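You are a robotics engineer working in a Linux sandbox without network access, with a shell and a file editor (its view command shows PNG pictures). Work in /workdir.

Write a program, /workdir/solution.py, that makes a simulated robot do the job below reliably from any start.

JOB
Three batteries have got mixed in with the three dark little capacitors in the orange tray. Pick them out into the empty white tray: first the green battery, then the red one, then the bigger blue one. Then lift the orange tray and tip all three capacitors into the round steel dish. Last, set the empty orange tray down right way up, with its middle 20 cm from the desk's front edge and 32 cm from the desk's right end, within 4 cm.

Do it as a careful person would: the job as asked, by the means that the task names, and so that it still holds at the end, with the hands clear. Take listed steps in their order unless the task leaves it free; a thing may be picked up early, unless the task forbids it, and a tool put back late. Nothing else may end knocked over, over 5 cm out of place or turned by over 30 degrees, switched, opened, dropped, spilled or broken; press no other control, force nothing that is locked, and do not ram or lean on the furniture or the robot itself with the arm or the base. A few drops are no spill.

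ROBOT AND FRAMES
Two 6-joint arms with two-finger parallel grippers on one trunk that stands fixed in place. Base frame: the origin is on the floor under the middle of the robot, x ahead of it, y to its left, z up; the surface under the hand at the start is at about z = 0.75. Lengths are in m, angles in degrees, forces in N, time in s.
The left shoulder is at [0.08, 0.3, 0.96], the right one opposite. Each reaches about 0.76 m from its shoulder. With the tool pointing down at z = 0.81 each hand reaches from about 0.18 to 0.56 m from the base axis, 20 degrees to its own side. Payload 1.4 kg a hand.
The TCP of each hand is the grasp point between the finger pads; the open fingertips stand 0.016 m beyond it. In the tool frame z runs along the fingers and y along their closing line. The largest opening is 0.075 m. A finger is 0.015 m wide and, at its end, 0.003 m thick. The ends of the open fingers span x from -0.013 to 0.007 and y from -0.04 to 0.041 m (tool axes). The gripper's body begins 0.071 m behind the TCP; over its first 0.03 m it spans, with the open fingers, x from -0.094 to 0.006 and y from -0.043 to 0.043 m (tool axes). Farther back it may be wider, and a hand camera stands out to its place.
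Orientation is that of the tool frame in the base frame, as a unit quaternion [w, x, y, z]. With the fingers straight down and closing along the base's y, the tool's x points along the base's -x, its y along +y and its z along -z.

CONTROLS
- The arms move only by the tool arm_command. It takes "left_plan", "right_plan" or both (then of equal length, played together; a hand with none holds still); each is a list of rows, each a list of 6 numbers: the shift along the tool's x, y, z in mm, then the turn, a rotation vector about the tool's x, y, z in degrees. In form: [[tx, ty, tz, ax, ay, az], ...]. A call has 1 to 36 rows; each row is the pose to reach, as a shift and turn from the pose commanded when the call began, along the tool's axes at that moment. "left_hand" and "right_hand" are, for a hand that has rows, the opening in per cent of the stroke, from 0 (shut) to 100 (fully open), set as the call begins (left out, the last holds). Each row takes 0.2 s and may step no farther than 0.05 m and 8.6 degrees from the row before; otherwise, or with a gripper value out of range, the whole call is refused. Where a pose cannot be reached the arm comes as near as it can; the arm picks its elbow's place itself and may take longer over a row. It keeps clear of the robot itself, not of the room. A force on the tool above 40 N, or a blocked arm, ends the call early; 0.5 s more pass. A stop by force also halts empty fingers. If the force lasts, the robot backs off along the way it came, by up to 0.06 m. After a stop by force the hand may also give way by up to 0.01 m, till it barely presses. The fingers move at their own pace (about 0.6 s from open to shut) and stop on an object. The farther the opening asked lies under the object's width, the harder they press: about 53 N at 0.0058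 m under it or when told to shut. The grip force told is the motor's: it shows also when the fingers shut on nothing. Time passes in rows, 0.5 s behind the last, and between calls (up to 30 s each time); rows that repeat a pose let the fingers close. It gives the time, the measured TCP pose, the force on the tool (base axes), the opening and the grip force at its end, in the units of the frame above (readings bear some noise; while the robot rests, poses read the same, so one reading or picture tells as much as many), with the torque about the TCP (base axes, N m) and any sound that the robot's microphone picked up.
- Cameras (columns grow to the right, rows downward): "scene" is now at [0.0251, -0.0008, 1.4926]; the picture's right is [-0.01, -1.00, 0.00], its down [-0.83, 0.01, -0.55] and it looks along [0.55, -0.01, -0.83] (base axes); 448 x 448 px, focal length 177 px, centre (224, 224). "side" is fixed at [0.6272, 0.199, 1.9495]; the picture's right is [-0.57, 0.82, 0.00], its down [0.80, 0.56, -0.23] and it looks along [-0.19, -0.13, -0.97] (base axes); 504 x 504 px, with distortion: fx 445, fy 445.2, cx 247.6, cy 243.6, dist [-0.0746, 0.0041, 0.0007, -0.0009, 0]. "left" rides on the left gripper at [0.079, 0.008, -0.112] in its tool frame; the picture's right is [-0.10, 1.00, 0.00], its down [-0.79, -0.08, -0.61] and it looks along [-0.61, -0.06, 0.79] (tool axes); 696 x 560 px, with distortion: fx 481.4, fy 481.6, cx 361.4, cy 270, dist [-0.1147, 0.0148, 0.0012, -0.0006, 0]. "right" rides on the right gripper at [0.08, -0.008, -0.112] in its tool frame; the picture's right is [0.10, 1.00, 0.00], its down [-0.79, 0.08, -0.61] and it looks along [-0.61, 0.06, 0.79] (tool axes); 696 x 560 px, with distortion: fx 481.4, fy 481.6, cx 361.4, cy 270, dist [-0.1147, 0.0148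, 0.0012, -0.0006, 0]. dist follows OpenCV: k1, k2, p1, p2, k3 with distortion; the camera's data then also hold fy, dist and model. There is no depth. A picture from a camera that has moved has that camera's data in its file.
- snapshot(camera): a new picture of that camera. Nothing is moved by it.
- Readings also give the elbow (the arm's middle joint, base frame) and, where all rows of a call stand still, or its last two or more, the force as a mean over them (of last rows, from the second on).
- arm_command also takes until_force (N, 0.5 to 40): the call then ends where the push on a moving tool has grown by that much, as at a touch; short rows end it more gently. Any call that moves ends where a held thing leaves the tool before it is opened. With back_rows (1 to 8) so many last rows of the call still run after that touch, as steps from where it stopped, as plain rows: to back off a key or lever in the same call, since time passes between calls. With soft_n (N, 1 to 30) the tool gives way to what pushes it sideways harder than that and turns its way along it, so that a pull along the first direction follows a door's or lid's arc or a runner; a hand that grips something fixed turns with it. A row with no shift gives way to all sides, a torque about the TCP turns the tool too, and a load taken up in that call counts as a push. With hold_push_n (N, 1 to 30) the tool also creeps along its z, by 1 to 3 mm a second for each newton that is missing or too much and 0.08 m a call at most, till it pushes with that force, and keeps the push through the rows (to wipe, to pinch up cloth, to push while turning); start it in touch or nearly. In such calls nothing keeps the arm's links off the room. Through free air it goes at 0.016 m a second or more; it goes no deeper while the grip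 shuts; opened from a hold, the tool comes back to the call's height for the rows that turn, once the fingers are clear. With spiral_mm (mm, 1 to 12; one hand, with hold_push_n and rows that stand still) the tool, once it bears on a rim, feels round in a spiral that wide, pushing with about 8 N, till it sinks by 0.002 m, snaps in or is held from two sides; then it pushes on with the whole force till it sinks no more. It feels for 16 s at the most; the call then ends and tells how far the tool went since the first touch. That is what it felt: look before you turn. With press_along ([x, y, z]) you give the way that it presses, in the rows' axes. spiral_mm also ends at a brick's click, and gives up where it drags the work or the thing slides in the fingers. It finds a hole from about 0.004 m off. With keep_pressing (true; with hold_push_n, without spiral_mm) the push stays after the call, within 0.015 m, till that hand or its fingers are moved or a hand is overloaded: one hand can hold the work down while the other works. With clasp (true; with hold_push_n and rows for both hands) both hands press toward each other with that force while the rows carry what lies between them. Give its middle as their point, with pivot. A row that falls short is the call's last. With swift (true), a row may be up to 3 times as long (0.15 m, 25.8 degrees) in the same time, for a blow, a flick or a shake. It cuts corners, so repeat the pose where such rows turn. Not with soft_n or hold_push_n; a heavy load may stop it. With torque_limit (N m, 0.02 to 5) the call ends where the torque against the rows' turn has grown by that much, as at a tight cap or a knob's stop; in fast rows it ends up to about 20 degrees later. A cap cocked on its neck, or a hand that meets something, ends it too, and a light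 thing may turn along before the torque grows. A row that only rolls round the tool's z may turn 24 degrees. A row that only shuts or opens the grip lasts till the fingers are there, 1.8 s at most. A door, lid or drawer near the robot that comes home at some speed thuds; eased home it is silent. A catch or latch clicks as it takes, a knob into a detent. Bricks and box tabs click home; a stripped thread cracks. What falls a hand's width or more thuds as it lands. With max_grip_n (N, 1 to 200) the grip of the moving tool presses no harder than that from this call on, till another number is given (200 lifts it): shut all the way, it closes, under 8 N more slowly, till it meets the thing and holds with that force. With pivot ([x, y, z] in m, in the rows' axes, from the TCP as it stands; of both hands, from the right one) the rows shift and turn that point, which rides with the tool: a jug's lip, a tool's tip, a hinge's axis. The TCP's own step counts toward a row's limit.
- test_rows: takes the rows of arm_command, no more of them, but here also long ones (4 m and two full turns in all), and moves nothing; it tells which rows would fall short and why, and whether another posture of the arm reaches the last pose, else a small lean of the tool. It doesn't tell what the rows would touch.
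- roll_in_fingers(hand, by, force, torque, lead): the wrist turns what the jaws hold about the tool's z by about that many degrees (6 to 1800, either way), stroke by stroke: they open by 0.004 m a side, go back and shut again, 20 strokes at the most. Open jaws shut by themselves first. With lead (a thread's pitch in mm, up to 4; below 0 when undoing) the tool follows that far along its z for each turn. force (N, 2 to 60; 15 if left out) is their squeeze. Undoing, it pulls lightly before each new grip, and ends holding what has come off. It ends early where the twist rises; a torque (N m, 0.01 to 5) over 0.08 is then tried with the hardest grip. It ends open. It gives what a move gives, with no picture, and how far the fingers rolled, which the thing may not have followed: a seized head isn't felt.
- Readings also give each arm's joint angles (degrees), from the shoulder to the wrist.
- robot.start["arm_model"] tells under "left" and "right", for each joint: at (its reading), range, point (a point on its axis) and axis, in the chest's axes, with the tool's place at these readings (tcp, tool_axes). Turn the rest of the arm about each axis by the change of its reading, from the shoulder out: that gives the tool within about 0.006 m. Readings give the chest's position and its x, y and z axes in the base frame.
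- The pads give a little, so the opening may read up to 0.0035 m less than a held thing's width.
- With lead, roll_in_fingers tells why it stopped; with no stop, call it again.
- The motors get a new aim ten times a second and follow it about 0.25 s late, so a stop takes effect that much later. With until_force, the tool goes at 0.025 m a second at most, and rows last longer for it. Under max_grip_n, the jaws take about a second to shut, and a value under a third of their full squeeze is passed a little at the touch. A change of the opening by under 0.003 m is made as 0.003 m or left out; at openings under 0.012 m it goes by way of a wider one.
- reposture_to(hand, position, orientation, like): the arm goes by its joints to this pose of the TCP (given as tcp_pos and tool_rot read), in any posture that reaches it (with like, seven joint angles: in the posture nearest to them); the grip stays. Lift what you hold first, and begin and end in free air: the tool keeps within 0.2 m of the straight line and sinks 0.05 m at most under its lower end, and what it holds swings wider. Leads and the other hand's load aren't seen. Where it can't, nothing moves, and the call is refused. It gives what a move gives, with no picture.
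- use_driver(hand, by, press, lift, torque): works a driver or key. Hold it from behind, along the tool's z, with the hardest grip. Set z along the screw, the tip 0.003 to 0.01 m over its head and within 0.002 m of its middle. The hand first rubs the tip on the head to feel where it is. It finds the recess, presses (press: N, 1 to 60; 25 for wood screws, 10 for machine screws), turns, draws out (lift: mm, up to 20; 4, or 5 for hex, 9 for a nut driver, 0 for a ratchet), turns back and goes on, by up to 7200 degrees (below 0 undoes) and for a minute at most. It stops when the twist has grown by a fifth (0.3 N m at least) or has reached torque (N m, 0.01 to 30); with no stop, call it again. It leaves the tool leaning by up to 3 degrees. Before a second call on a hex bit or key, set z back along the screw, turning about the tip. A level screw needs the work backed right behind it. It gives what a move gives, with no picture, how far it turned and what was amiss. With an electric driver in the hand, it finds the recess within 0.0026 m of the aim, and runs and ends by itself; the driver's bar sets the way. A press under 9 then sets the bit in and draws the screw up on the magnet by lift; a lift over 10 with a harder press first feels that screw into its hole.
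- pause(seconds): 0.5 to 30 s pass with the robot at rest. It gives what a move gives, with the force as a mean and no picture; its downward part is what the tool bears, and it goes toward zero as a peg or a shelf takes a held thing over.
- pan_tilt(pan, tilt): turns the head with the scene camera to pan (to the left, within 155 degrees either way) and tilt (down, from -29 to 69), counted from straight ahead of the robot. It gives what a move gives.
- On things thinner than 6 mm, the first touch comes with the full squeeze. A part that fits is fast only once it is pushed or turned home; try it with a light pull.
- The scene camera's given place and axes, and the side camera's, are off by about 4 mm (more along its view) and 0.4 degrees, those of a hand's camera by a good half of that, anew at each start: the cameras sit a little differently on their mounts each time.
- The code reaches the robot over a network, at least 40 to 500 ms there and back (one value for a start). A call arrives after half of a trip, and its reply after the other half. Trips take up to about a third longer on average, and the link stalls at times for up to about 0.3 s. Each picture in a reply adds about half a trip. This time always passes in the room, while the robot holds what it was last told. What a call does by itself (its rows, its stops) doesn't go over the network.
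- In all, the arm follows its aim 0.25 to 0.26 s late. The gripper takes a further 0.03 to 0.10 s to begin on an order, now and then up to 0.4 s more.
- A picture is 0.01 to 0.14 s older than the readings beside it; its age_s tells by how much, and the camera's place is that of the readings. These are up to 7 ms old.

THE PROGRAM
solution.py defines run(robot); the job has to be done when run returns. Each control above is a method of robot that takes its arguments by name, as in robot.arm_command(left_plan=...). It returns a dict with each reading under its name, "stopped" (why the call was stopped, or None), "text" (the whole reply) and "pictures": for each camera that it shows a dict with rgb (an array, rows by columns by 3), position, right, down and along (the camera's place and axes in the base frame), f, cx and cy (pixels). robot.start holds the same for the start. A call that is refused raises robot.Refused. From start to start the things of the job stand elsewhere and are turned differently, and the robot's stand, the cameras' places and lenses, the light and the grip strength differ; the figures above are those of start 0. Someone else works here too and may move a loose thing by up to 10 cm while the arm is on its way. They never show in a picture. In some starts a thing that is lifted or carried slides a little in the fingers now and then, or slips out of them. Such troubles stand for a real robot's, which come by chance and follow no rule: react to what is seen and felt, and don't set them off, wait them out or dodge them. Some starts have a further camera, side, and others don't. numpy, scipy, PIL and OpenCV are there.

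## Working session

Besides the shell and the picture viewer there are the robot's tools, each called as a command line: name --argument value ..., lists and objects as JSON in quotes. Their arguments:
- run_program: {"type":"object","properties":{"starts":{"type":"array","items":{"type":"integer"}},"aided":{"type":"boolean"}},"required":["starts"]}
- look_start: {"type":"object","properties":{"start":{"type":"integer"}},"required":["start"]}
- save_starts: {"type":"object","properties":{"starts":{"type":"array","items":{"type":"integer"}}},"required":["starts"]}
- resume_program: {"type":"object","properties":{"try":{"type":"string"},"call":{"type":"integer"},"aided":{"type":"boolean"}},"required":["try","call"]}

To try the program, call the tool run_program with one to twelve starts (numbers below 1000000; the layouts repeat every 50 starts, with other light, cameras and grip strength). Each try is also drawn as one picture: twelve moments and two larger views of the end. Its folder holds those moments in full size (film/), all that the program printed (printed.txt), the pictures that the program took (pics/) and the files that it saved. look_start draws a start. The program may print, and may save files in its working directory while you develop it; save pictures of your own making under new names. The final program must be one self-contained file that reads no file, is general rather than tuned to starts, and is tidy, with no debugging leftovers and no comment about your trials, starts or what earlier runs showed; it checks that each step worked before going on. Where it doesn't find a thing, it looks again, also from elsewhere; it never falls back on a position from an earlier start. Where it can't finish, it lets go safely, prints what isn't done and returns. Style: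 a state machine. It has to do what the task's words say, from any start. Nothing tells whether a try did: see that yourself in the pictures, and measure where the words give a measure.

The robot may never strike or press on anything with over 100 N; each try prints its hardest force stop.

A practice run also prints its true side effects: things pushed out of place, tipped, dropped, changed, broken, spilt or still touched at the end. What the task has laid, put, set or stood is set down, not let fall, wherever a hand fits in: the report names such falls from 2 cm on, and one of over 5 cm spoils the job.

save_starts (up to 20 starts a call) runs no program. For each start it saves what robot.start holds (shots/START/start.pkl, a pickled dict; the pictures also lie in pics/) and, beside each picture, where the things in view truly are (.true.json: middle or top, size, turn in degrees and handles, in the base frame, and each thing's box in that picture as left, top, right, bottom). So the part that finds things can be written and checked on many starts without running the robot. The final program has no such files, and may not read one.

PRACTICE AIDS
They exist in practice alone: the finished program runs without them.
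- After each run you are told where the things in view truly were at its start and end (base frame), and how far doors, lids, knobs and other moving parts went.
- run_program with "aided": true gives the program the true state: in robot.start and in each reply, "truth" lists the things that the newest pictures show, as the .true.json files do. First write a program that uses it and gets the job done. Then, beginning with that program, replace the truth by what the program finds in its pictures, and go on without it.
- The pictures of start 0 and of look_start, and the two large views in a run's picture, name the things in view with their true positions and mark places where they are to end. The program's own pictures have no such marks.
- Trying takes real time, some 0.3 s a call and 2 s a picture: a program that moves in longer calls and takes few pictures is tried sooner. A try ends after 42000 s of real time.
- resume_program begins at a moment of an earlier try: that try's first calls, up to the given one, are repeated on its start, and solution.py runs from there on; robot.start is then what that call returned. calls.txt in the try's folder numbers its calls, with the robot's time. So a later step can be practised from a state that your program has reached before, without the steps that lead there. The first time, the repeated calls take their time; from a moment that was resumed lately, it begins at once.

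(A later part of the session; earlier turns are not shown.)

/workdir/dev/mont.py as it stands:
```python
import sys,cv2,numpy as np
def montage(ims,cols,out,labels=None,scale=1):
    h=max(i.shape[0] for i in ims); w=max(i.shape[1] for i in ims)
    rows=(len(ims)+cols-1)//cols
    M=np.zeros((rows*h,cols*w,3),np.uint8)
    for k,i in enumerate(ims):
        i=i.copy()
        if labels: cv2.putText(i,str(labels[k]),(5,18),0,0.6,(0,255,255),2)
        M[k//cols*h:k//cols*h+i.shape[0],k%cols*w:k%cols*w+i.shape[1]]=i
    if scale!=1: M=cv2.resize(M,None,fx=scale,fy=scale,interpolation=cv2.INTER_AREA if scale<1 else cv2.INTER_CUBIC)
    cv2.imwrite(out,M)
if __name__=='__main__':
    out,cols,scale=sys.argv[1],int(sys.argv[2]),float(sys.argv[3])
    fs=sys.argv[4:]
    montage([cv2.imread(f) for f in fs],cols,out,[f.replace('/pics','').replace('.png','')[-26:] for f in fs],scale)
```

run_program --starts '[100,101,102,103,104,105,106,107,108,109,119,120]'

```text
start 100: the program ran to its end; ended at 259 s after 136 calls; force stops 0; side effects: none; picture: runs/024_start100/film.png
truly, at the start (base frame, m): small battery middle [0.505, 0.24, 0.759], turned 0.0 degrees; battery tray middle [0.516, 0.413, 0.758], turned -27.0 degrees; small battery middle [0.505, 0.2, 0.759], turned 0.0 degrees; aa battery middle [0.505, 0.16, 0.761], turned 0.0 degrees; capacitor tray middle [0.52, 0.2, 0.76], turned -90.0 degrees; steel parts dish middle [0.468, 0.028, 0.771], turned 178.0 degrees; capacitor middle [0.555, 0.249, 0.759], turned -90.0 degrees; capacitor middle [0.558, 0.209, 0.758], turned -90.0 degrees; capacitor middle [0.555, 0.164, 0.76], turned -90.0 degrees; bare desk strip top [0.48, 0.07, 0.75], turned -90.0 degrees; power resistor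 middle [0.686, -0.308, 0.758], turned -84.0 degrees; glass fuse middle [0.692, -0.202, 0.757], turned -98.0 degrees; precision screwdriver middle [0.723, -0.421, 0.756], turned -6.0 degrees; power resistor middle [0.73, -0.31, 0.758], turned -89.0 degrees; parts tray middle [0.735, -0.27, 0.758], turned -92.0 degrees; blown fuse middle [0.732, -0.204, 0.757], turned -88.0 degrees
truly, at the end (base frame, m): small battery middle [0.509, 0.449, 0.759], turned 3.0 degrees; battery tray middle [0.516, 0.413, 0.758], turned -27.0 degrees; small battery middle [0.511, 0.415, 0.759], turned 2.0 degrees; aa battery middle [0.509, 0.385, 0.761], turned 3.0 degrees; capacitor tray middle [0.551, -0.178, 0.76], turned -91.0 degrees; steel parts dish middle [0.468, 0.028, 0.771], turned 178.0 degrees; capacitor middle [0.483, 0.019, 0.769], turned 106.0 degrees; capacitor middle [0.483, 0.044, 0.768], turned -167.0 degrees; capacitor middle [0.438, 0.017, 0.77], turned 122.0 degrees; bare desk strip top [0.48, 0.07, 0.75], turned -90.0 degrees
The job is done.

start 101: the program ran to its end; ended at 244 s after 145 calls; force stops 0; side effects: none; picture: runs/024_start101/film.png
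truly, at the start (base frame, m): small battery middle [0.455, 0.14, 0.759], turned 0.0 degrees; battery tray middle [0.453, 0.36, 0.758], turned 106.0 degrees; small battery middle [0.455, 0.1, 0.759], turned 0.0 degrees; aa battery middle [0.455, 0.06, 0.761], turned 0.0 degrees; capacitor tray middle [0.47, 0.1, 0.76], turned -90.0 degrees; steel parts dish middle [0.41, -0.1, 0.771], turned -90.0 degrees; capacitor middle [0.505, 0.149, 0.759], turned -90.0 degrees; capacitor middle [0.508, 0.109, 0.758], turned -90.0 degrees; capacitor middle [0.505, 0.064, 0.76], turned -90.0 degrees; bare desk strip top [0.43, -0.03, 0.75], turned -90.0 degrees; glass fuse middle [0.642, -0.302, 0.757], turned -98.0 degrees; power resistor middle [0.636, -0.408, 0.758], turned -84.0 degrees; blown fuse middle [0.682, -0.304, 0.757], turned -88.0 degrees; parts tray middle [0.685, -0.37, 0.758], turned -92.0 degrees; power resistor middle [0.68, -0.41, 0.758], turned -89.0 degrees; precision screwdriver middle [0.673, -0.521, 0.756], turned -6.0 degrees
truly, at the end (base frame, m): small battery middle [0.456, 0.392, 0.759], turned 0.0 degrees; battery tray middle [0.453, 0.36, 0.758], turned 106.0 degrees; small battery middle [0.448, 0.357, 0.759], turned 0.0 degrees; aa battery middle [0.438, 0.325, 0.761], turned 0.0 degrees; capacitor tray middle [0.499, -0.282, 0.76], turned 93.0 degrees; steel parts dish middle [0.41, -0.1, 0.771], turned -90.0 degrees; capacitor middle [0.421, -0.098, 0.769], turned 70.0 degrees; capacitor middle [0.399, -0.059, 0.768], turned 73.0 degrees; capacitor middle [0.395, -0.144, 0.77], turned 126.0 degrees; bare desk strip top [0.43, -0.03, 0.75], turned -90.0 degrees; plastic jug middle [0.534, 0.637, 0.818], turned -10.0 degrees; computer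 power button middle [0.605, 0.497, 1.121], slid to -0.0 (shut 0.0, open 0.002)
truly, parts that move: computer power button slides from 0 (shut) to 2 (open) mm: -0 at the start, -0 to -0 on the way, -0 at the end
Trouble: the left arm was stopped in row 5 (left hand): the held thing left the tool; the commanded pose is now the measured one
Trouble: the left arm was stopped in row 17 (left hand): the held thing left the tool; the commanded pose is now the measured one
The job is done.

start 102: the program ran to its end; ended at 211 s after 142 calls; force stops 0; side effects: none; picture: runs/024_start102/film.png
truly, at the start (base frame, m): small battery middle [0.555, 0.19, 0.759], turned 0.0 degrees; battery tray middle [0.57, 0.383, 0.758], turned 28.0 degrees; small battery middle [0.555, 0.15, 0.759], turned 0.0 degrees; aa battery middle [0.555, 0.11, 0.761], turned 0.0 degrees; capacitor tray middle [0.57, 0.15, 0.76], turned -90.0 degrees; steel parts dish middle [0.563, -0.029, 0.771], turned 99.0 degrees; capacitor middle [0.605, 0.199, 0.759], turned -90.0 degrees; capacitor middle [0.605, 0.114, 0.76], turned -90.0 degrees; bare desk strip top [0.53, 0.02, 0.75], turned -90.0 degrees; power resistor middle [0.736, -0.358, 0.758], turned -84.0 degrees; power resistor middle [0.78, -0.36, 0.758], turned -89.0 degrees; parts tray middle [0.785, -0.32, 0.758], turned -92.0 degrees; precision screwdriver middle [0.773, -0.471, 0.756], turned -6.0 degrees; case screw middle [0.752, 0.108, 0.756], turned 50.0 degrees; precision screwdriver middle [0.783, -0.504, 0.756], turned 3.0 degrees; case screw middle [0.766, 0.097, 0.756], turned -50.0 degrees
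truly, at the end (base frame, m): small battery middle [0.566, 0.417, 0.759], turned -4.0 degrees; battery tray middle [0.57, 0.383, 0.758], turned 28.0 degrees; small battery middle [0.566, 0.385, 0.759], turned -5.0 degrees; aa battery middle [0.563, 0.346, 0.761], turned 175.0 degrees; capacitor tray middle [0.611, -0.23, 0.76], turned -89.0 degrees; steel parts dish middle [0.563, -0.029, 0.771], turned 99.0 degrees; capacitor middle [0.544, 0.009, 0.769], turned -102.0 degrees; capacitor middle [0.613, -0.02, 0.768], turned -126.0 degrees; capacitor middle [0.564, -0.012, 0.77], turned -48.0 degrees; bare desk strip top [0.53, 0.02, 0.75], turned -90.0 degrees
The job is done.

start 103: the program ran to its end; ended at 202 s after 134 calls; force stops 0; side effects: none; picture: runs/024_start103/film.png
truly, at the start (base frame, m): small battery middle [0.555, 0.19, 0.759], turned 0.0 degrees; battery tray middle [0.575, 0.369, 0.758], turned 96.0 degrees; small battery middle [0.555, 0.15, 0.759], turned 0.0 degrees; aa battery middle [0.555, 0.11, 0.761], turned 0.0 degrees; capacitor tray middle [0.57, 0.15, 0.76], turned -90.0 degrees; steel parts dish middle [0.547, -0.06, 0.771], turned -90.0 degrees; capacitor middle [0.605, 0.199, 0.759], turned -90.0 degrees; capacitor middle [0.608, 0.159, 0.758], turned -90.0 degrees; capacitor middle [0.605, 0.114, 0.76], turned -90.0 degrees; bare desk strip top [0.53, 0.02, 0.75], turned -90.0 degrees; power resistor middle [0.736, -0.358, 0.758], turned -84.0 degrees; glass fuse middle [0.742, -0.252, 0.757], turned -98.0 degrees; power resistor middle [0.78, -0.36, 0.758], turned -89.0 degrees; blown fuse middle [0.782, -0.254, 0.757], turned -88.0 degrees; parts tray middle [0.785, -0.32, 0.758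], turned -92.0 degrees; precision screwdriver middle [0.773, -0.471, 0.756], turned -6.0 degrees
truly, at the end (base frame, m): small battery middle [0.563, 0.405, 0.759], turned 2.0 degrees; battery tray middle [0.575, 0.369, 0.758], turned 96.0 degrees; small battery middle [0.571, 0.374, 0.759], turned 1.0 degrees; aa battery middle [0.569, 0.336, 0.761], turned 2.0 degrees; capacitor tray middle [0.614, -0.228, 0.76], turned -136.0 degrees; steel parts dish middle [0.547, -0.06, 0.771], turned -90.0 degrees; capacitor middle [0.559, -0.023, 0.769], turned -172.0 degrees; capacitor middle [0.509, -0.064, 0.768], turned -123.0 degrees; capacitor middle [0.513, -0.043, 0.77], turned -8.0 degrees; bare desk strip top [0.53, 0.02, 0.75], turned -90.0 degrees
The job is done.

start 104: the program ran to its end; ended at 294 s after 169 calls; force stops 0; side effects: none; picture: runs/024_start104/film.png
truly, at the start (base frame, m): small battery middle [0.505, 0.14, 0.759], turned 0.0 degrees; battery tray middle [0.521, 0.38, 0.758], turned -18.0 degrees; small battery middle [0.505, 0.1, 0.759], turned 0.0 degrees; aa battery middle [0.505, 0.06, 0.761], turned 0.0 degrees; capacitor tray middle [0.52, 0.1, 0.76], turned -90.0 degrees; steel parts dish middle [0.46, -0.1, 0.771], turned -90.0 degrees; capacitor middle [0.555, 0.149, 0.759], turned -90.0 degrees; capacitor middle [0.558, 0.109, 0.758], turned -90.0 degrees; capacitor middle [0.555, 0.064, 0.76], turned -90.0 degrees; bare desk strip top [0.48, -0.03, 0.75], turned -90.0 degrees; power resistor middle [0.686, -0.408, 0.758], turned -84.0 degrees; parts tray middle [0.735, -0.37, 0.758], turned -92.0 degrees; power resistor middle [0.73, -0.41, 0.758], turned -89.0 degrees; precision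 screwdriver middle [0.723, -0.521, 0.756], turned -6.0 degrees; plastic jug middle [0.584, 0.637, 0.818], turned -10.0 degrees; computer power button middle [0.655, 0.497, 1.121], slid to -0.0 (shut 0.0, open 0.002)
truly, at the end (base frame, m): small battery middle [0.517, 0.417, 0.759], turned 3.0 degrees; battery tray middle [0.523, 0.38, 0.758], turned -18.0 degrees; small battery middle [0.52, 0.382, 0.759], turned 3.0 degrees; aa battery middle [0.504, 0.351, 0.761], turned 3.0 degrees; capacitor tray middle [0.559, -0.281, 0.76], turned 88.0 degrees; steel parts dish middle [0.46, -0.1, 0.771], turned -90.0 degrees; capacitor middle [0.438, -0.116, 0.769], turned -6.0 degrees; capacitor middle [0.477, -0.069, 0.768], turned -102.0 degrees; capacitor middle [0.428, -0.066, 0.77], turned 22.0 degrees; bare desk strip top [0.48, -0.03, 0.75], turned -90.0 degrees; plastic jug middle [0.584, 0.637, 0.818], turned -10.0 degrees
truly, parts that move: computer power button slides from 0 (shut) to 2 (open) mm: -0 at the start, -0 to -0 on the way, -0 at the end
The job is done.

start 105: the program ran to its end; ended at 209 s after 130 calls; force stops 0; side effects: none; picture: runs/024_start105/film.png
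truly, at the start (base frame, m): small battery middle [0.505, 0.14, 0.759], turned 0.0 degrees; battery tray middle [0.525, 0.345, 0.758], turned 164.0 degrees; small battery middle [0.505, 0.1, 0.759], turned 0.0 degrees; aa battery middle [0.505, 0.06, 0.761], turned 0.0 degrees; capacitor tray middle [0.52, 0.1, 0.76], turned -90.0 degrees; steel parts dish middle [0.453, -0.087, 0.771], turned 82.0 degrees; capacitor middle [0.555, 0.149, 0.759], turned -90.0 degrees; capacitor middle [0.555, 0.064, 0.76], turned -90.0 degrees; bare desk strip top [0.48, -0.03, 0.75], turned -90.0 degrees; power resistor middle [0.686, -0.408, 0.758], turned -84.0 degrees; parts tray middle [0.735, -0.37, 0.758], turned -92.0 degrees; power resistor middle [0.73, -0.41, 0.758], turned -89.0 degrees; plastic jug middle [0.584, 0.637, 0.818], turned -10.0 degrees; precision screwdriver middle [0.723, -0.521, 0.756], turned -6.0 degrees; computer power button middle [0.655, 0.497, 1.121], slid to -0.0 (shut 0.0, open 0.002); case screw middle [0.702, 0.058, 0.756], turned 50.0 degrees
truly, at the end (base frame, m): small battery middle [0.52, 0.376, 0.759], turned -2.0 degrees; battery tray middle [0.526, 0.345, 0.758], turned 164.0 degrees; small battery middle [0.522, 0.341, 0.759], turned -2.0 degrees; aa battery middle [0.512, 0.294, 0.761], turned -17.0 degrees; capacitor tray middle [0.55, -0.279, 0.76], turned -89.0 degrees; steel parts dish middle [0.453, -0.087, 0.771], turned 82.0 degrees; capacitor middle [0.487, -0.062, 0.769], turned -91.0 degrees; capacitor middle [0.451, -0.089, 0.779], turned -34.0 degrees; capacitor middle [0.425, -0.063, 0.77], turned -12.0 degrees; bare desk strip top [0.48, -0.03, 0.75], turned -90.0 degrees; plastic jug middle [0.584, 0.637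, 0.818], turned -10.0 degrees
truly, parts that move: computer power button slides from 0 (shut) to 2 (open) mm: -0 at the start, -0 to -0 on the way, -0 at the end
The job is done.

start 106: the program ran to its end; ended at 223 s after 129 calls; force stops 0; side effects: none; picture: runs/024_start106/film.png
truly, at the start (base frame, m): small battery middle [0.555, 0.14, 0.759], turned 0.0 degrees; battery tray middle [0.555, 0.314, 0.758], turned -138.0 degrees; small battery middle [0.555, 0.1, 0.759], turned 0.0 degrees; aa battery middle [0.555, 0.06, 0.761], turned 0.0 degrees; capacitor tray middle [0.57, 0.1, 0.76], turned -90.0 degrees; steel parts dish middle [0.647, -0.095, 0.771], turned -20.0 degrees; capacitor middle [0.605, 0.149, 0.759], turned -90.0 degrees; capacitor middle [0.608, 0.109, 0.758], turned -90.0 degrees; capacitor middle [0.605, 0.064, 0.76], turned -90.0 degrees; bare desk strip top [0.53, -0.03, 0.75], turned -90.0 degrees; power resistor middle [0.736, -0.408, 0.758], turned -84.0 degrees; blown fuse middle [0.782, -0.304, 0.757], turned -88.0 degrees; parts tray middle [0.785, -0.37, 0.758], turned -92.0 degrees; power resistor middle [0.78, -0.41, 0.758], turned -89.0 degrees; plastic jug middle [0.634, 0.637, 0.818], turned -10.0 degrees; precision screwdriver middle [0.773, -0.521, 0.756], turned -6.0 degrees
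truly, at the end (base frame, m): small battery middle [0.549, 0.343, 0.759], turned 0.0 degrees; battery tray middle [0.555, 0.314, 0.758], turned -138.0 degrees; small battery middle [0.544, 0.312, 0.759], turned 0.0 degrees; aa battery middle [0.55, 0.279, 0.761], turned 0.0 degrees; capacitor tray middle [0.609, -0.282, 0.76], turned -91.0 degrees; steel parts dish middle [0.647, -0.095, 0.771], turned -20.0 degrees; capacitor middle [0.599, -0.108, 0.769], turned -52.0 degrees; capacitor middle [0.666, -0.146, 0.768], turned 20.0 degrees; capacitor middle [0.647, -0.059, 0.77], turned -74.0 degrees; bare desk strip top [0.53, -0.03, 0.75], turned -90.0 degrees
The job is done.

start 107: the program ran to its end; ended at 202 s after 129 calls; force stops 0; side effects: none; picture: runs/024_start107/film.png
truly, at the start (base frame, m): small battery middle [0.455, 0.24, 0.759], turned 0.0 degrees; battery tray middle [0.465, 0.476, 0.758], turned 154.0 degrees; small battery middle [0.455, 0.2, 0.759], turned 0.0 degrees; aa battery middle [0.455, 0.16, 0.761], turned 0.0 degrees; capacitor tray middle [0.47, 0.2, 0.76], turned -90.0 degrees; steel parts dish middle [0.449, 0.013, 0.771], turned 87.0 degrees; capacitor middle [0.505, 0.249, 0.759], turned -90.0 degrees; capacitor middle [0.508, 0.209, 0.758], turned -90.0 degrees; capacitor middle [0.505, 0.164, 0.76], turned -90.0 degrees; bare desk strip top [0.43, 0.07, 0.75], turned -90.0 degrees; power resistor middle [0.636, -0.308, 0.758], turned -84.0 degrees; glass fuse middle [0.642, -0.202, 0.757], turned -98.0 degrees; precision screwdriver middle [0.673, -0.421, 0.756], turned -6.0 degrees; power resistor middle [0.68, -0.31, 0.758], turned -89.0 degrees; case screw middle [0.652, 0.158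, 0.756], turned 50.0 degrees; parts tray middle [0.685, -0.27, 0.758], turned -92.0 degrees
truly, at the end (base frame, m): small battery middle [0.461, 0.507, 0.759], turned -5.0 degrees; battery tray middle [0.465, 0.476, 0.758], turned 154.0 degrees; small battery middle [0.46, 0.476, 0.759], turned -6.0 degrees; aa battery middle [0.454, 0.442, 0.761], turned -5.0 degrees; capacitor tray middle [0.518, -0.188, 0.76], turned -91.0 degrees; steel parts dish middle [0.449, 0.013, 0.771], turned 87.0 degrees; capacitor middle [0.471, 0.06, 0.769], turned 151.0 degrees; capacitor middle [0.42, 0.014, 0.768], turned -150.0 degrees; capacitor middle [0.463, 0.019, 0.77], turned -133.0 degrees; bare desk strip top [0.43, 0.07, 0.75], turned -90.0 degrees; plastic jug middle [0.534, 0.737, 0.818], turned -10.0 degrees; computer power button middle [0.605, 0.597, 1.121], slid to -0.0 (shut 0.0, open 0.002)
truly, parts that move: computer power button slides from 0 (shut) to 2 (open) mm: -0 at the start, -0 to -0 on the way, -0 at the end
The job is done.

start 108: the program ran to its end; ended at 205 s after 127 calls; force stops 0; side effects: none; picture: runs/024_start108/film.png
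truly, at the start (base frame, m): small battery middle [0.555, 0.24, 0.759], turned 0.0 degrees; battery tray middle [0.557, 0.422, 0.758], turned -161.0 degrees; small battery middle [0.555, 0.2, 0.759], turned 0.0 degrees; aa battery middle [0.555, 0.16, 0.761], turned 0.0 degrees; capacitor tray middle [0.57, 0.2, 0.76], turned -90.0 degrees; steel parts dish middle [0.492, 0.008, 0.771], turned -108.0 degrees; capacitor middle [0.605, 0.249, 0.759], turned -90.0 degrees; capacitor middle [0.608, 0.209, 0.758], turned -90.0 degrees; capacitor middle [0.605, 0.164, 0.76], turned -90.0 degrees; bare desk strip top [0.53, 0.07, 0.75], turned -90.0 degrees; power resistor middle [0.736, -0.308, 0.758], turned -84.0 degrees; glass fuse middle [0.742, -0.202, 0.757], turned -98.0 degrees; precision screwdriver middle [0.773, -0.421, 0.756], turned -6.0 degrees; case screw middle [0.752, 0.158, 0.756], turned 50.0 degrees; power resistor middle [0.78, -0.31, 0.758], turned -89.0 degrees; parts tray middle [0.785, -0.27, 0.758], turned -92.0 degrees
truly, at the end (base frame, m): small battery middle [0.555, 0.453, 0.759], turned -4.0 degrees; battery tray middle [0.557, 0.422, 0.758], turned -161.0 degrees; small battery middle [0.549, 0.42, 0.759], turned -4.0 degrees; aa battery middle [0.55, 0.39, 0.761], turned -4.0 degrees; capacitor tray middle [0.609, -0.188, 0.76], turned -88.0 degrees; steel parts dish middle [0.492, 0.008, 0.771], turned -108.0 degrees; capacitor middle [0.506, 0.035, 0.769], turned 106.0 degrees; capacitor middle [0.544, -0.009, 0.768], turned 65.0 degrees; capacitor middle [0.451, 0.043, 0.77], turned 45.0 degrees; bare desk strip top [0.53, 0.07, 0.75], turned -90.0 degrees
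The job is done.

start 109: the program ran to its end; ended at 218 s after 131 calls; force stops 0; side effects: none; picture: runs/024_start109/film.png
truly, at the start (base frame, m): small battery middle [0.455, 0.19, 0.759], turned 0.0 degrees; battery tray middle [0.476, 0.402, 0.758], turned 164.0 degrees; small battery middle [0.455, 0.15, 0.759], turned 0.0 degrees; aa battery middle [0.455, 0.11, 0.761], turned 0.0 degrees; capacitor tray middle [0.47, 0.15, 0.76], turned -90.0 degrees; steel parts dish middle [0.512, -0.041, 0.771], turned 94.0 degrees; capacitor middle [0.505, 0.199, 0.759], turned -90.0 degrees; capacitor middle [0.508, 0.159, 0.758], turned -90.0 degrees; capacitor middle [0.505, 0.114, 0.76], turned -90.0 degrees; bare desk strip top [0.43, 0.02, 0.75], turned -90.0 degrees; power resistor middle [0.636, -0.358, 0.758], turned -84.0 degrees; glass fuse middle [0.642, -0.252, 0.757], turned -98.0 degrees; power resistor middle [0.68, -0.36, 0.758], turned -89.0 degrees; blown fuse middle [0.682, -0.254, 0.757], turned -88.0 degrees; parts tray middle [0.685, -0.32, 0.758], turned -92.0 degrees; precision screwdriver middle [0.673, -0.471, 0.756], turned -6.0 degrees
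truly, at the end (base frame, m): small battery middle [0.47, 0.434, 0.759], turned 2.0 degrees; battery tray middle [0.477, 0.402, 0.758], turned 164.0 degrees; small battery middle [0.474, 0.403, 0.759], turned 2.0 degrees; aa battery middle [0.468, 0.369, 0.761], turned -178.0 degrees; capacitor tray middle [0.494, -0.233, 0.76], turned -87.0 degrees; steel parts dish middle [0.512, -0.041, 0.771], turned 94.0 degrees; capacitor middle [0.564, -0.032, 0.769], turned -85.0 degrees; capacitor middle [0.555, -0.005, 0.768], turned 132.0 degrees; capacitor middle [0.508, -0.039, 0.77], turned 136.0 degrees; bare desk strip top [0.43, 0.02, 0.75], turned -90.0 degrees; plastic jug middle [0.534, 0.687, 0.818], turned -10.0 degrees; computer power button middle [0.605, 0.547, 1.121], slid to -0.0 (shut 0.0, open 0.002)
truly, parts that move: computer power button slides from 0 (shut) to 2 (open) mm: -0 at the start, -0 to -0 on the way, -0 at the end
The job is done.

start 119: the program ran to its end; ended at 199 s after 133 calls; force stops 0; side effects: none; picture: runs/024_start119/film.png
truly, at the start (base frame, m): small battery middle [0.505, 0.19, 0.759], turned 0.0 degrees; battery tray middle [0.505, 0.325, 0.758], turned 99.0 degrees; small battery middle [0.505, 0.15, 0.759], turned 0.0 degrees; aa battery middle [0.505, 0.11, 0.761], turned 0.0 degrees; capacitor tray middle [0.52, 0.15, 0.76], turned -90.0 degrees; steel parts dish middle [0.445, -0.057, 0.771], turned 86.0 degrees; capacitor middle [0.555, 0.199, 0.759], turned -90.0 degrees; capacitor middle [0.555, 0.114, 0.76], turned -90.0 degrees; bare desk strip top [0.48, 0.02, 0.75], turned -90.0 degrees; power resistor middle [0.686, -0.358, 0.758], turned -84.0 degrees; glass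 fuse middle [0.692, -0.252, 0.757], turned -98.0 degrees; power resistor middle [0.73, -0.36, 0.758], turned -89.0 degrees; blown fuse middle [0.732, -0.254, 0.757], turned -88.0 degrees; parts tray middle [0.735, -0.32, 0.758], turned -92.0 degrees; precision screwdriver middle [0.723, -0.471, 0.756], turned -6.0 degrees; precision screwdriver middle [0.733, -0.504, 0.756], turned 3.0 degrees
truly, at the end (base frame, m): small battery middle [0.502, 0.361, 0.759], turned 0.0 degrees; battery tray middle [0.505, 0.325, 0.758], turned 99.0 degrees; small battery middle [0.501, 0.325, 0.759], turned -1.0 degrees; aa battery middle [0.493, 0.299, 0.761], turned 0.0 degrees; capacitor tray middle [0.569, -0.238, 0.76], turned -90.0 degrees; steel parts dish middle [0.445, -0.057, 0.771], turned 86.0 degrees; capacitor middle [0.479, -0.035, 0.769], turned 116.0 degrees; capacitor middle [0.403, -0.086, 0.768], turned 142.0 degrees; capacitor middle [0.418, -0.018, 0.77], turned 51.0 degrees; bare desk strip top [0.48, 0.02, 0.75], turned -90.0 degrees
The job is done.

start 120: the program ran to its end; ended at 282 s after 161 calls; force stops 0; side effects: none; picture: runs/024_start120/film.png
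truly, at the start (base frame, m): small battery middle [0.505, 0.14, 0.759], turned 0.0 degrees; battery tray middle [0.508, 0.337, 0.758], turned -62.0 degrees; small battery middle [0.505, 0.1, 0.759], turned 0.0 degrees; aa battery middle [0.505, 0.06, 0.761], turned 0.0 degrees; capacitor tray middle [0.52, 0.1, 0.76], turned -90.0 degrees; steel parts dish middle [0.449, -0.095, 0.771], turned 94.0 degrees; capacitor middle [0.555, 0.149, 0.759], turned -90.0 degrees; capacitor middle [0.558, 0.109, 0.758], turned -90.0 degrees; capacitor middle [0.555, 0.064, 0.76], turned -90.0 degrees; bare desk strip top [0.48, -0.03, 0.75], turned -90.0 degrees; glass fuse middle [0.692, -0.302, 0.757], turned -98.0 degrees; power resistor middle [0.686, -0.408, 0.758], turned -84.0 degrees; parts tray middle [0.735, -0.37, 0.758], turned -92.0 degrees; power resistor middle [0.73, -0.41, 0.758], turned -89.0 degrees; precision screwdriver middle [0.723, -0.521, 0.756], turned -6.0 degrees; plastic jug middle [0.584, 0.637, 0.818], turned -10.0 degrees
truly, at the end (base frame, m): small battery middle [0.51, 0.37, 0.759], turned 0.0 degrees; battery tray middle [0.508, 0.337, 0.758], turned -62.0 degrees; small battery middle [0.502, 0.337, 0.759], turned 1.0 degrees; aa battery middle [0.5, 0.304, 0.761], turned 0.0 degrees; capacitor tray middle [0.55, -0.282, 0.76], turned -88.0 degrees; steel parts dish middle [0.449, -0.095, 0.771], turned 94.0 degrees; capacitor middle [0.462, -0.118, 0.769], turned 48.0 degrees; capacitor middle [0.449, -0.057, 0.768], turned 100.0 degrees; capacitor middle [0.415, -0.106, 0.77], turned 0.0 degrees; bare desk strip top [0.48, -0.03, 0.75], turned -90.0 degrees; plastic jug middle [0.584, 0.637, 0.818], turned -10.0 degrees
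truly, parts that move: computer power button slides from 0 (shut) to 2 (open) mm: -0 at the start, -0 to -0 on the way, -0 at the end
Trouble: the left arm was stopped in row 4 (left hand): the held thing left the tool; the commanded pose is now the measured one
Trouble: the fingers missed the blue battery
The job is done.
```

View /workdir/runs/024_start104/film.png

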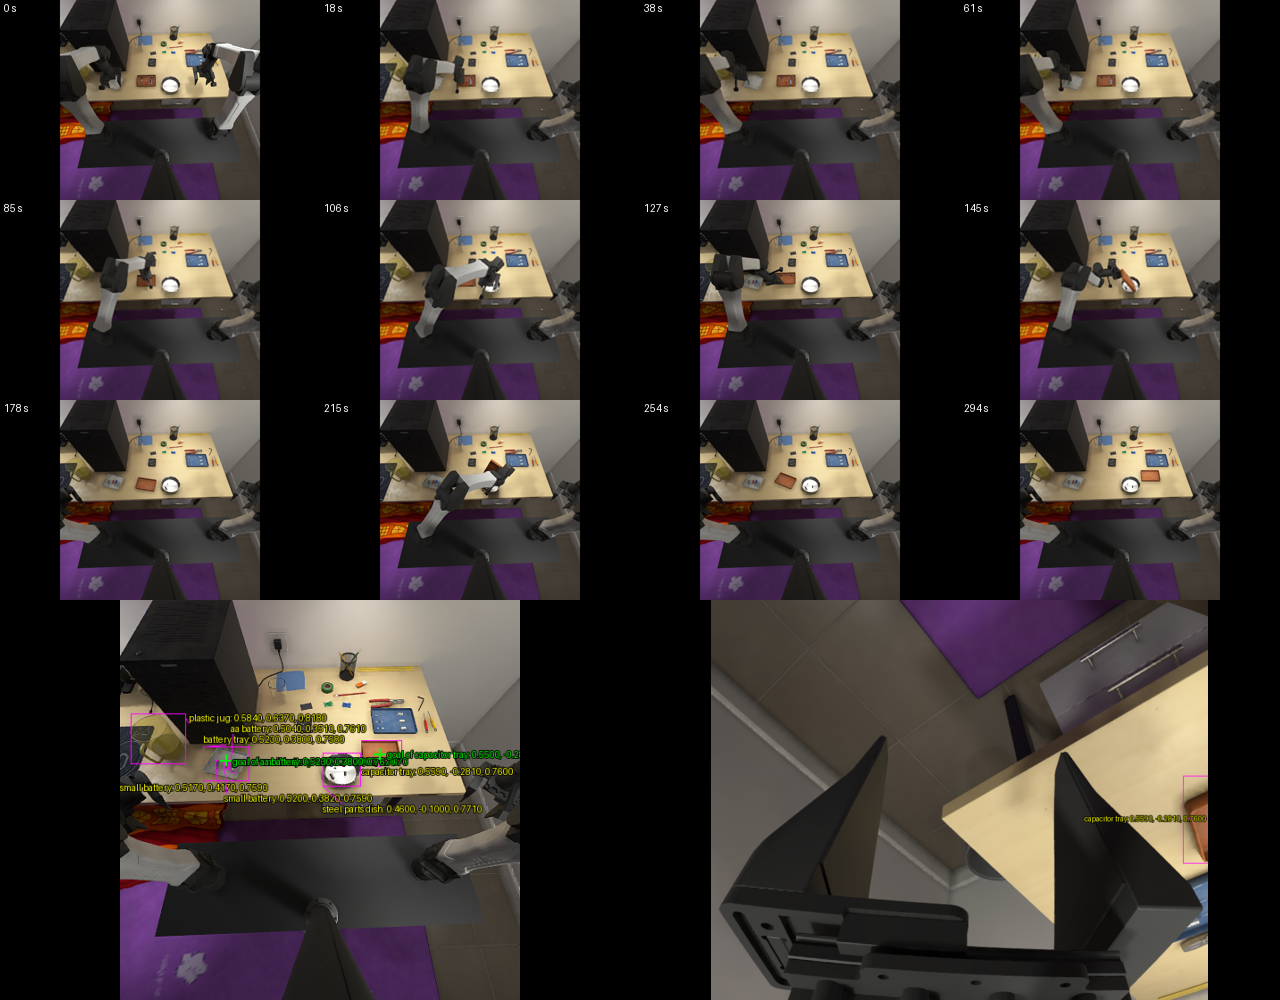

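```bash
cd /workdir; for s in 101 104 120; do echo == $s; ls runs/024_start$s/pics | grep png | sed 's/.png//' | tr '\n' ' '; echo; grep -v "arm_command$\|snapshot$" runs/024_start$s/calls.txt | head; done
```

```text
== 101
000_left 000_right 000_scene 000_side 004_scene 006_left 009_left 021_left 023_left 031_left 033_left 036_left 048_left 050_left 058_left 060_left 063_left 071_left 074_left 081_left 084_left 086_left 089_left 103_scene 105_left 108_left 110_left 113_left 122_left 123_scene 127_scene 137_scene 139_left 141_left 144_scene 146_right 148_right 162_right 164_right 172_right 174_scene 
== 104
000_left 000_right 000_scene 000_side 004_scene 006_left 009_left 022_left 024_left 032_left 034_left 037_left 050_left 053_left 060_left 063_left 065_left 067_left 078_left 081_left 088_left 091_left 093_left 096_left 108_left 109_scene 113_scene 120_left 129_left 131_left 134_scene 136_left 138_left 141_left 153_left 154_scene 157_scene 163_left 170_left 173_left 175_scene 177_right 179_right 188_right 190_right 198_right 200_scene 
== 120
000_left 000_right 000_scene 000_side 004_scene 006_left 009_left 019_left 022_left 029_left 032_left 034_left 046_left 049_left 056_left 059_left 061_left 072_left 079_scene 081_left 084_left 096_scene 098_left 101_left 111_left 114_left 121_left 123_left 125_left 128_left 139_left 140_scene 144_scene 150_left 158_left 161_left 163_scene 165_right 167_right 180_right 183_right 190_right 193_scene 
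```

```bash
cd /workdir; R=runs/024_start; dev/py mont.py /workdir/dev/m1.png 3 0.6 /workdir/${R}104/pics/120_left.png /workdir/${R}104/pics/129_left.png /workdir/${R}104/pics/170_left.png /workdir/${R}101/pics/103_scene.png /workdir/${R}101/pics/137_scene.png /workdir/${R}101/pics/139_left.png /workdir/${R}120/pics/081_left.png /workdir/${R}120/pics/084_left.png /workdir/${R}120/pics/098_left.png
```

```text
(no output)
```

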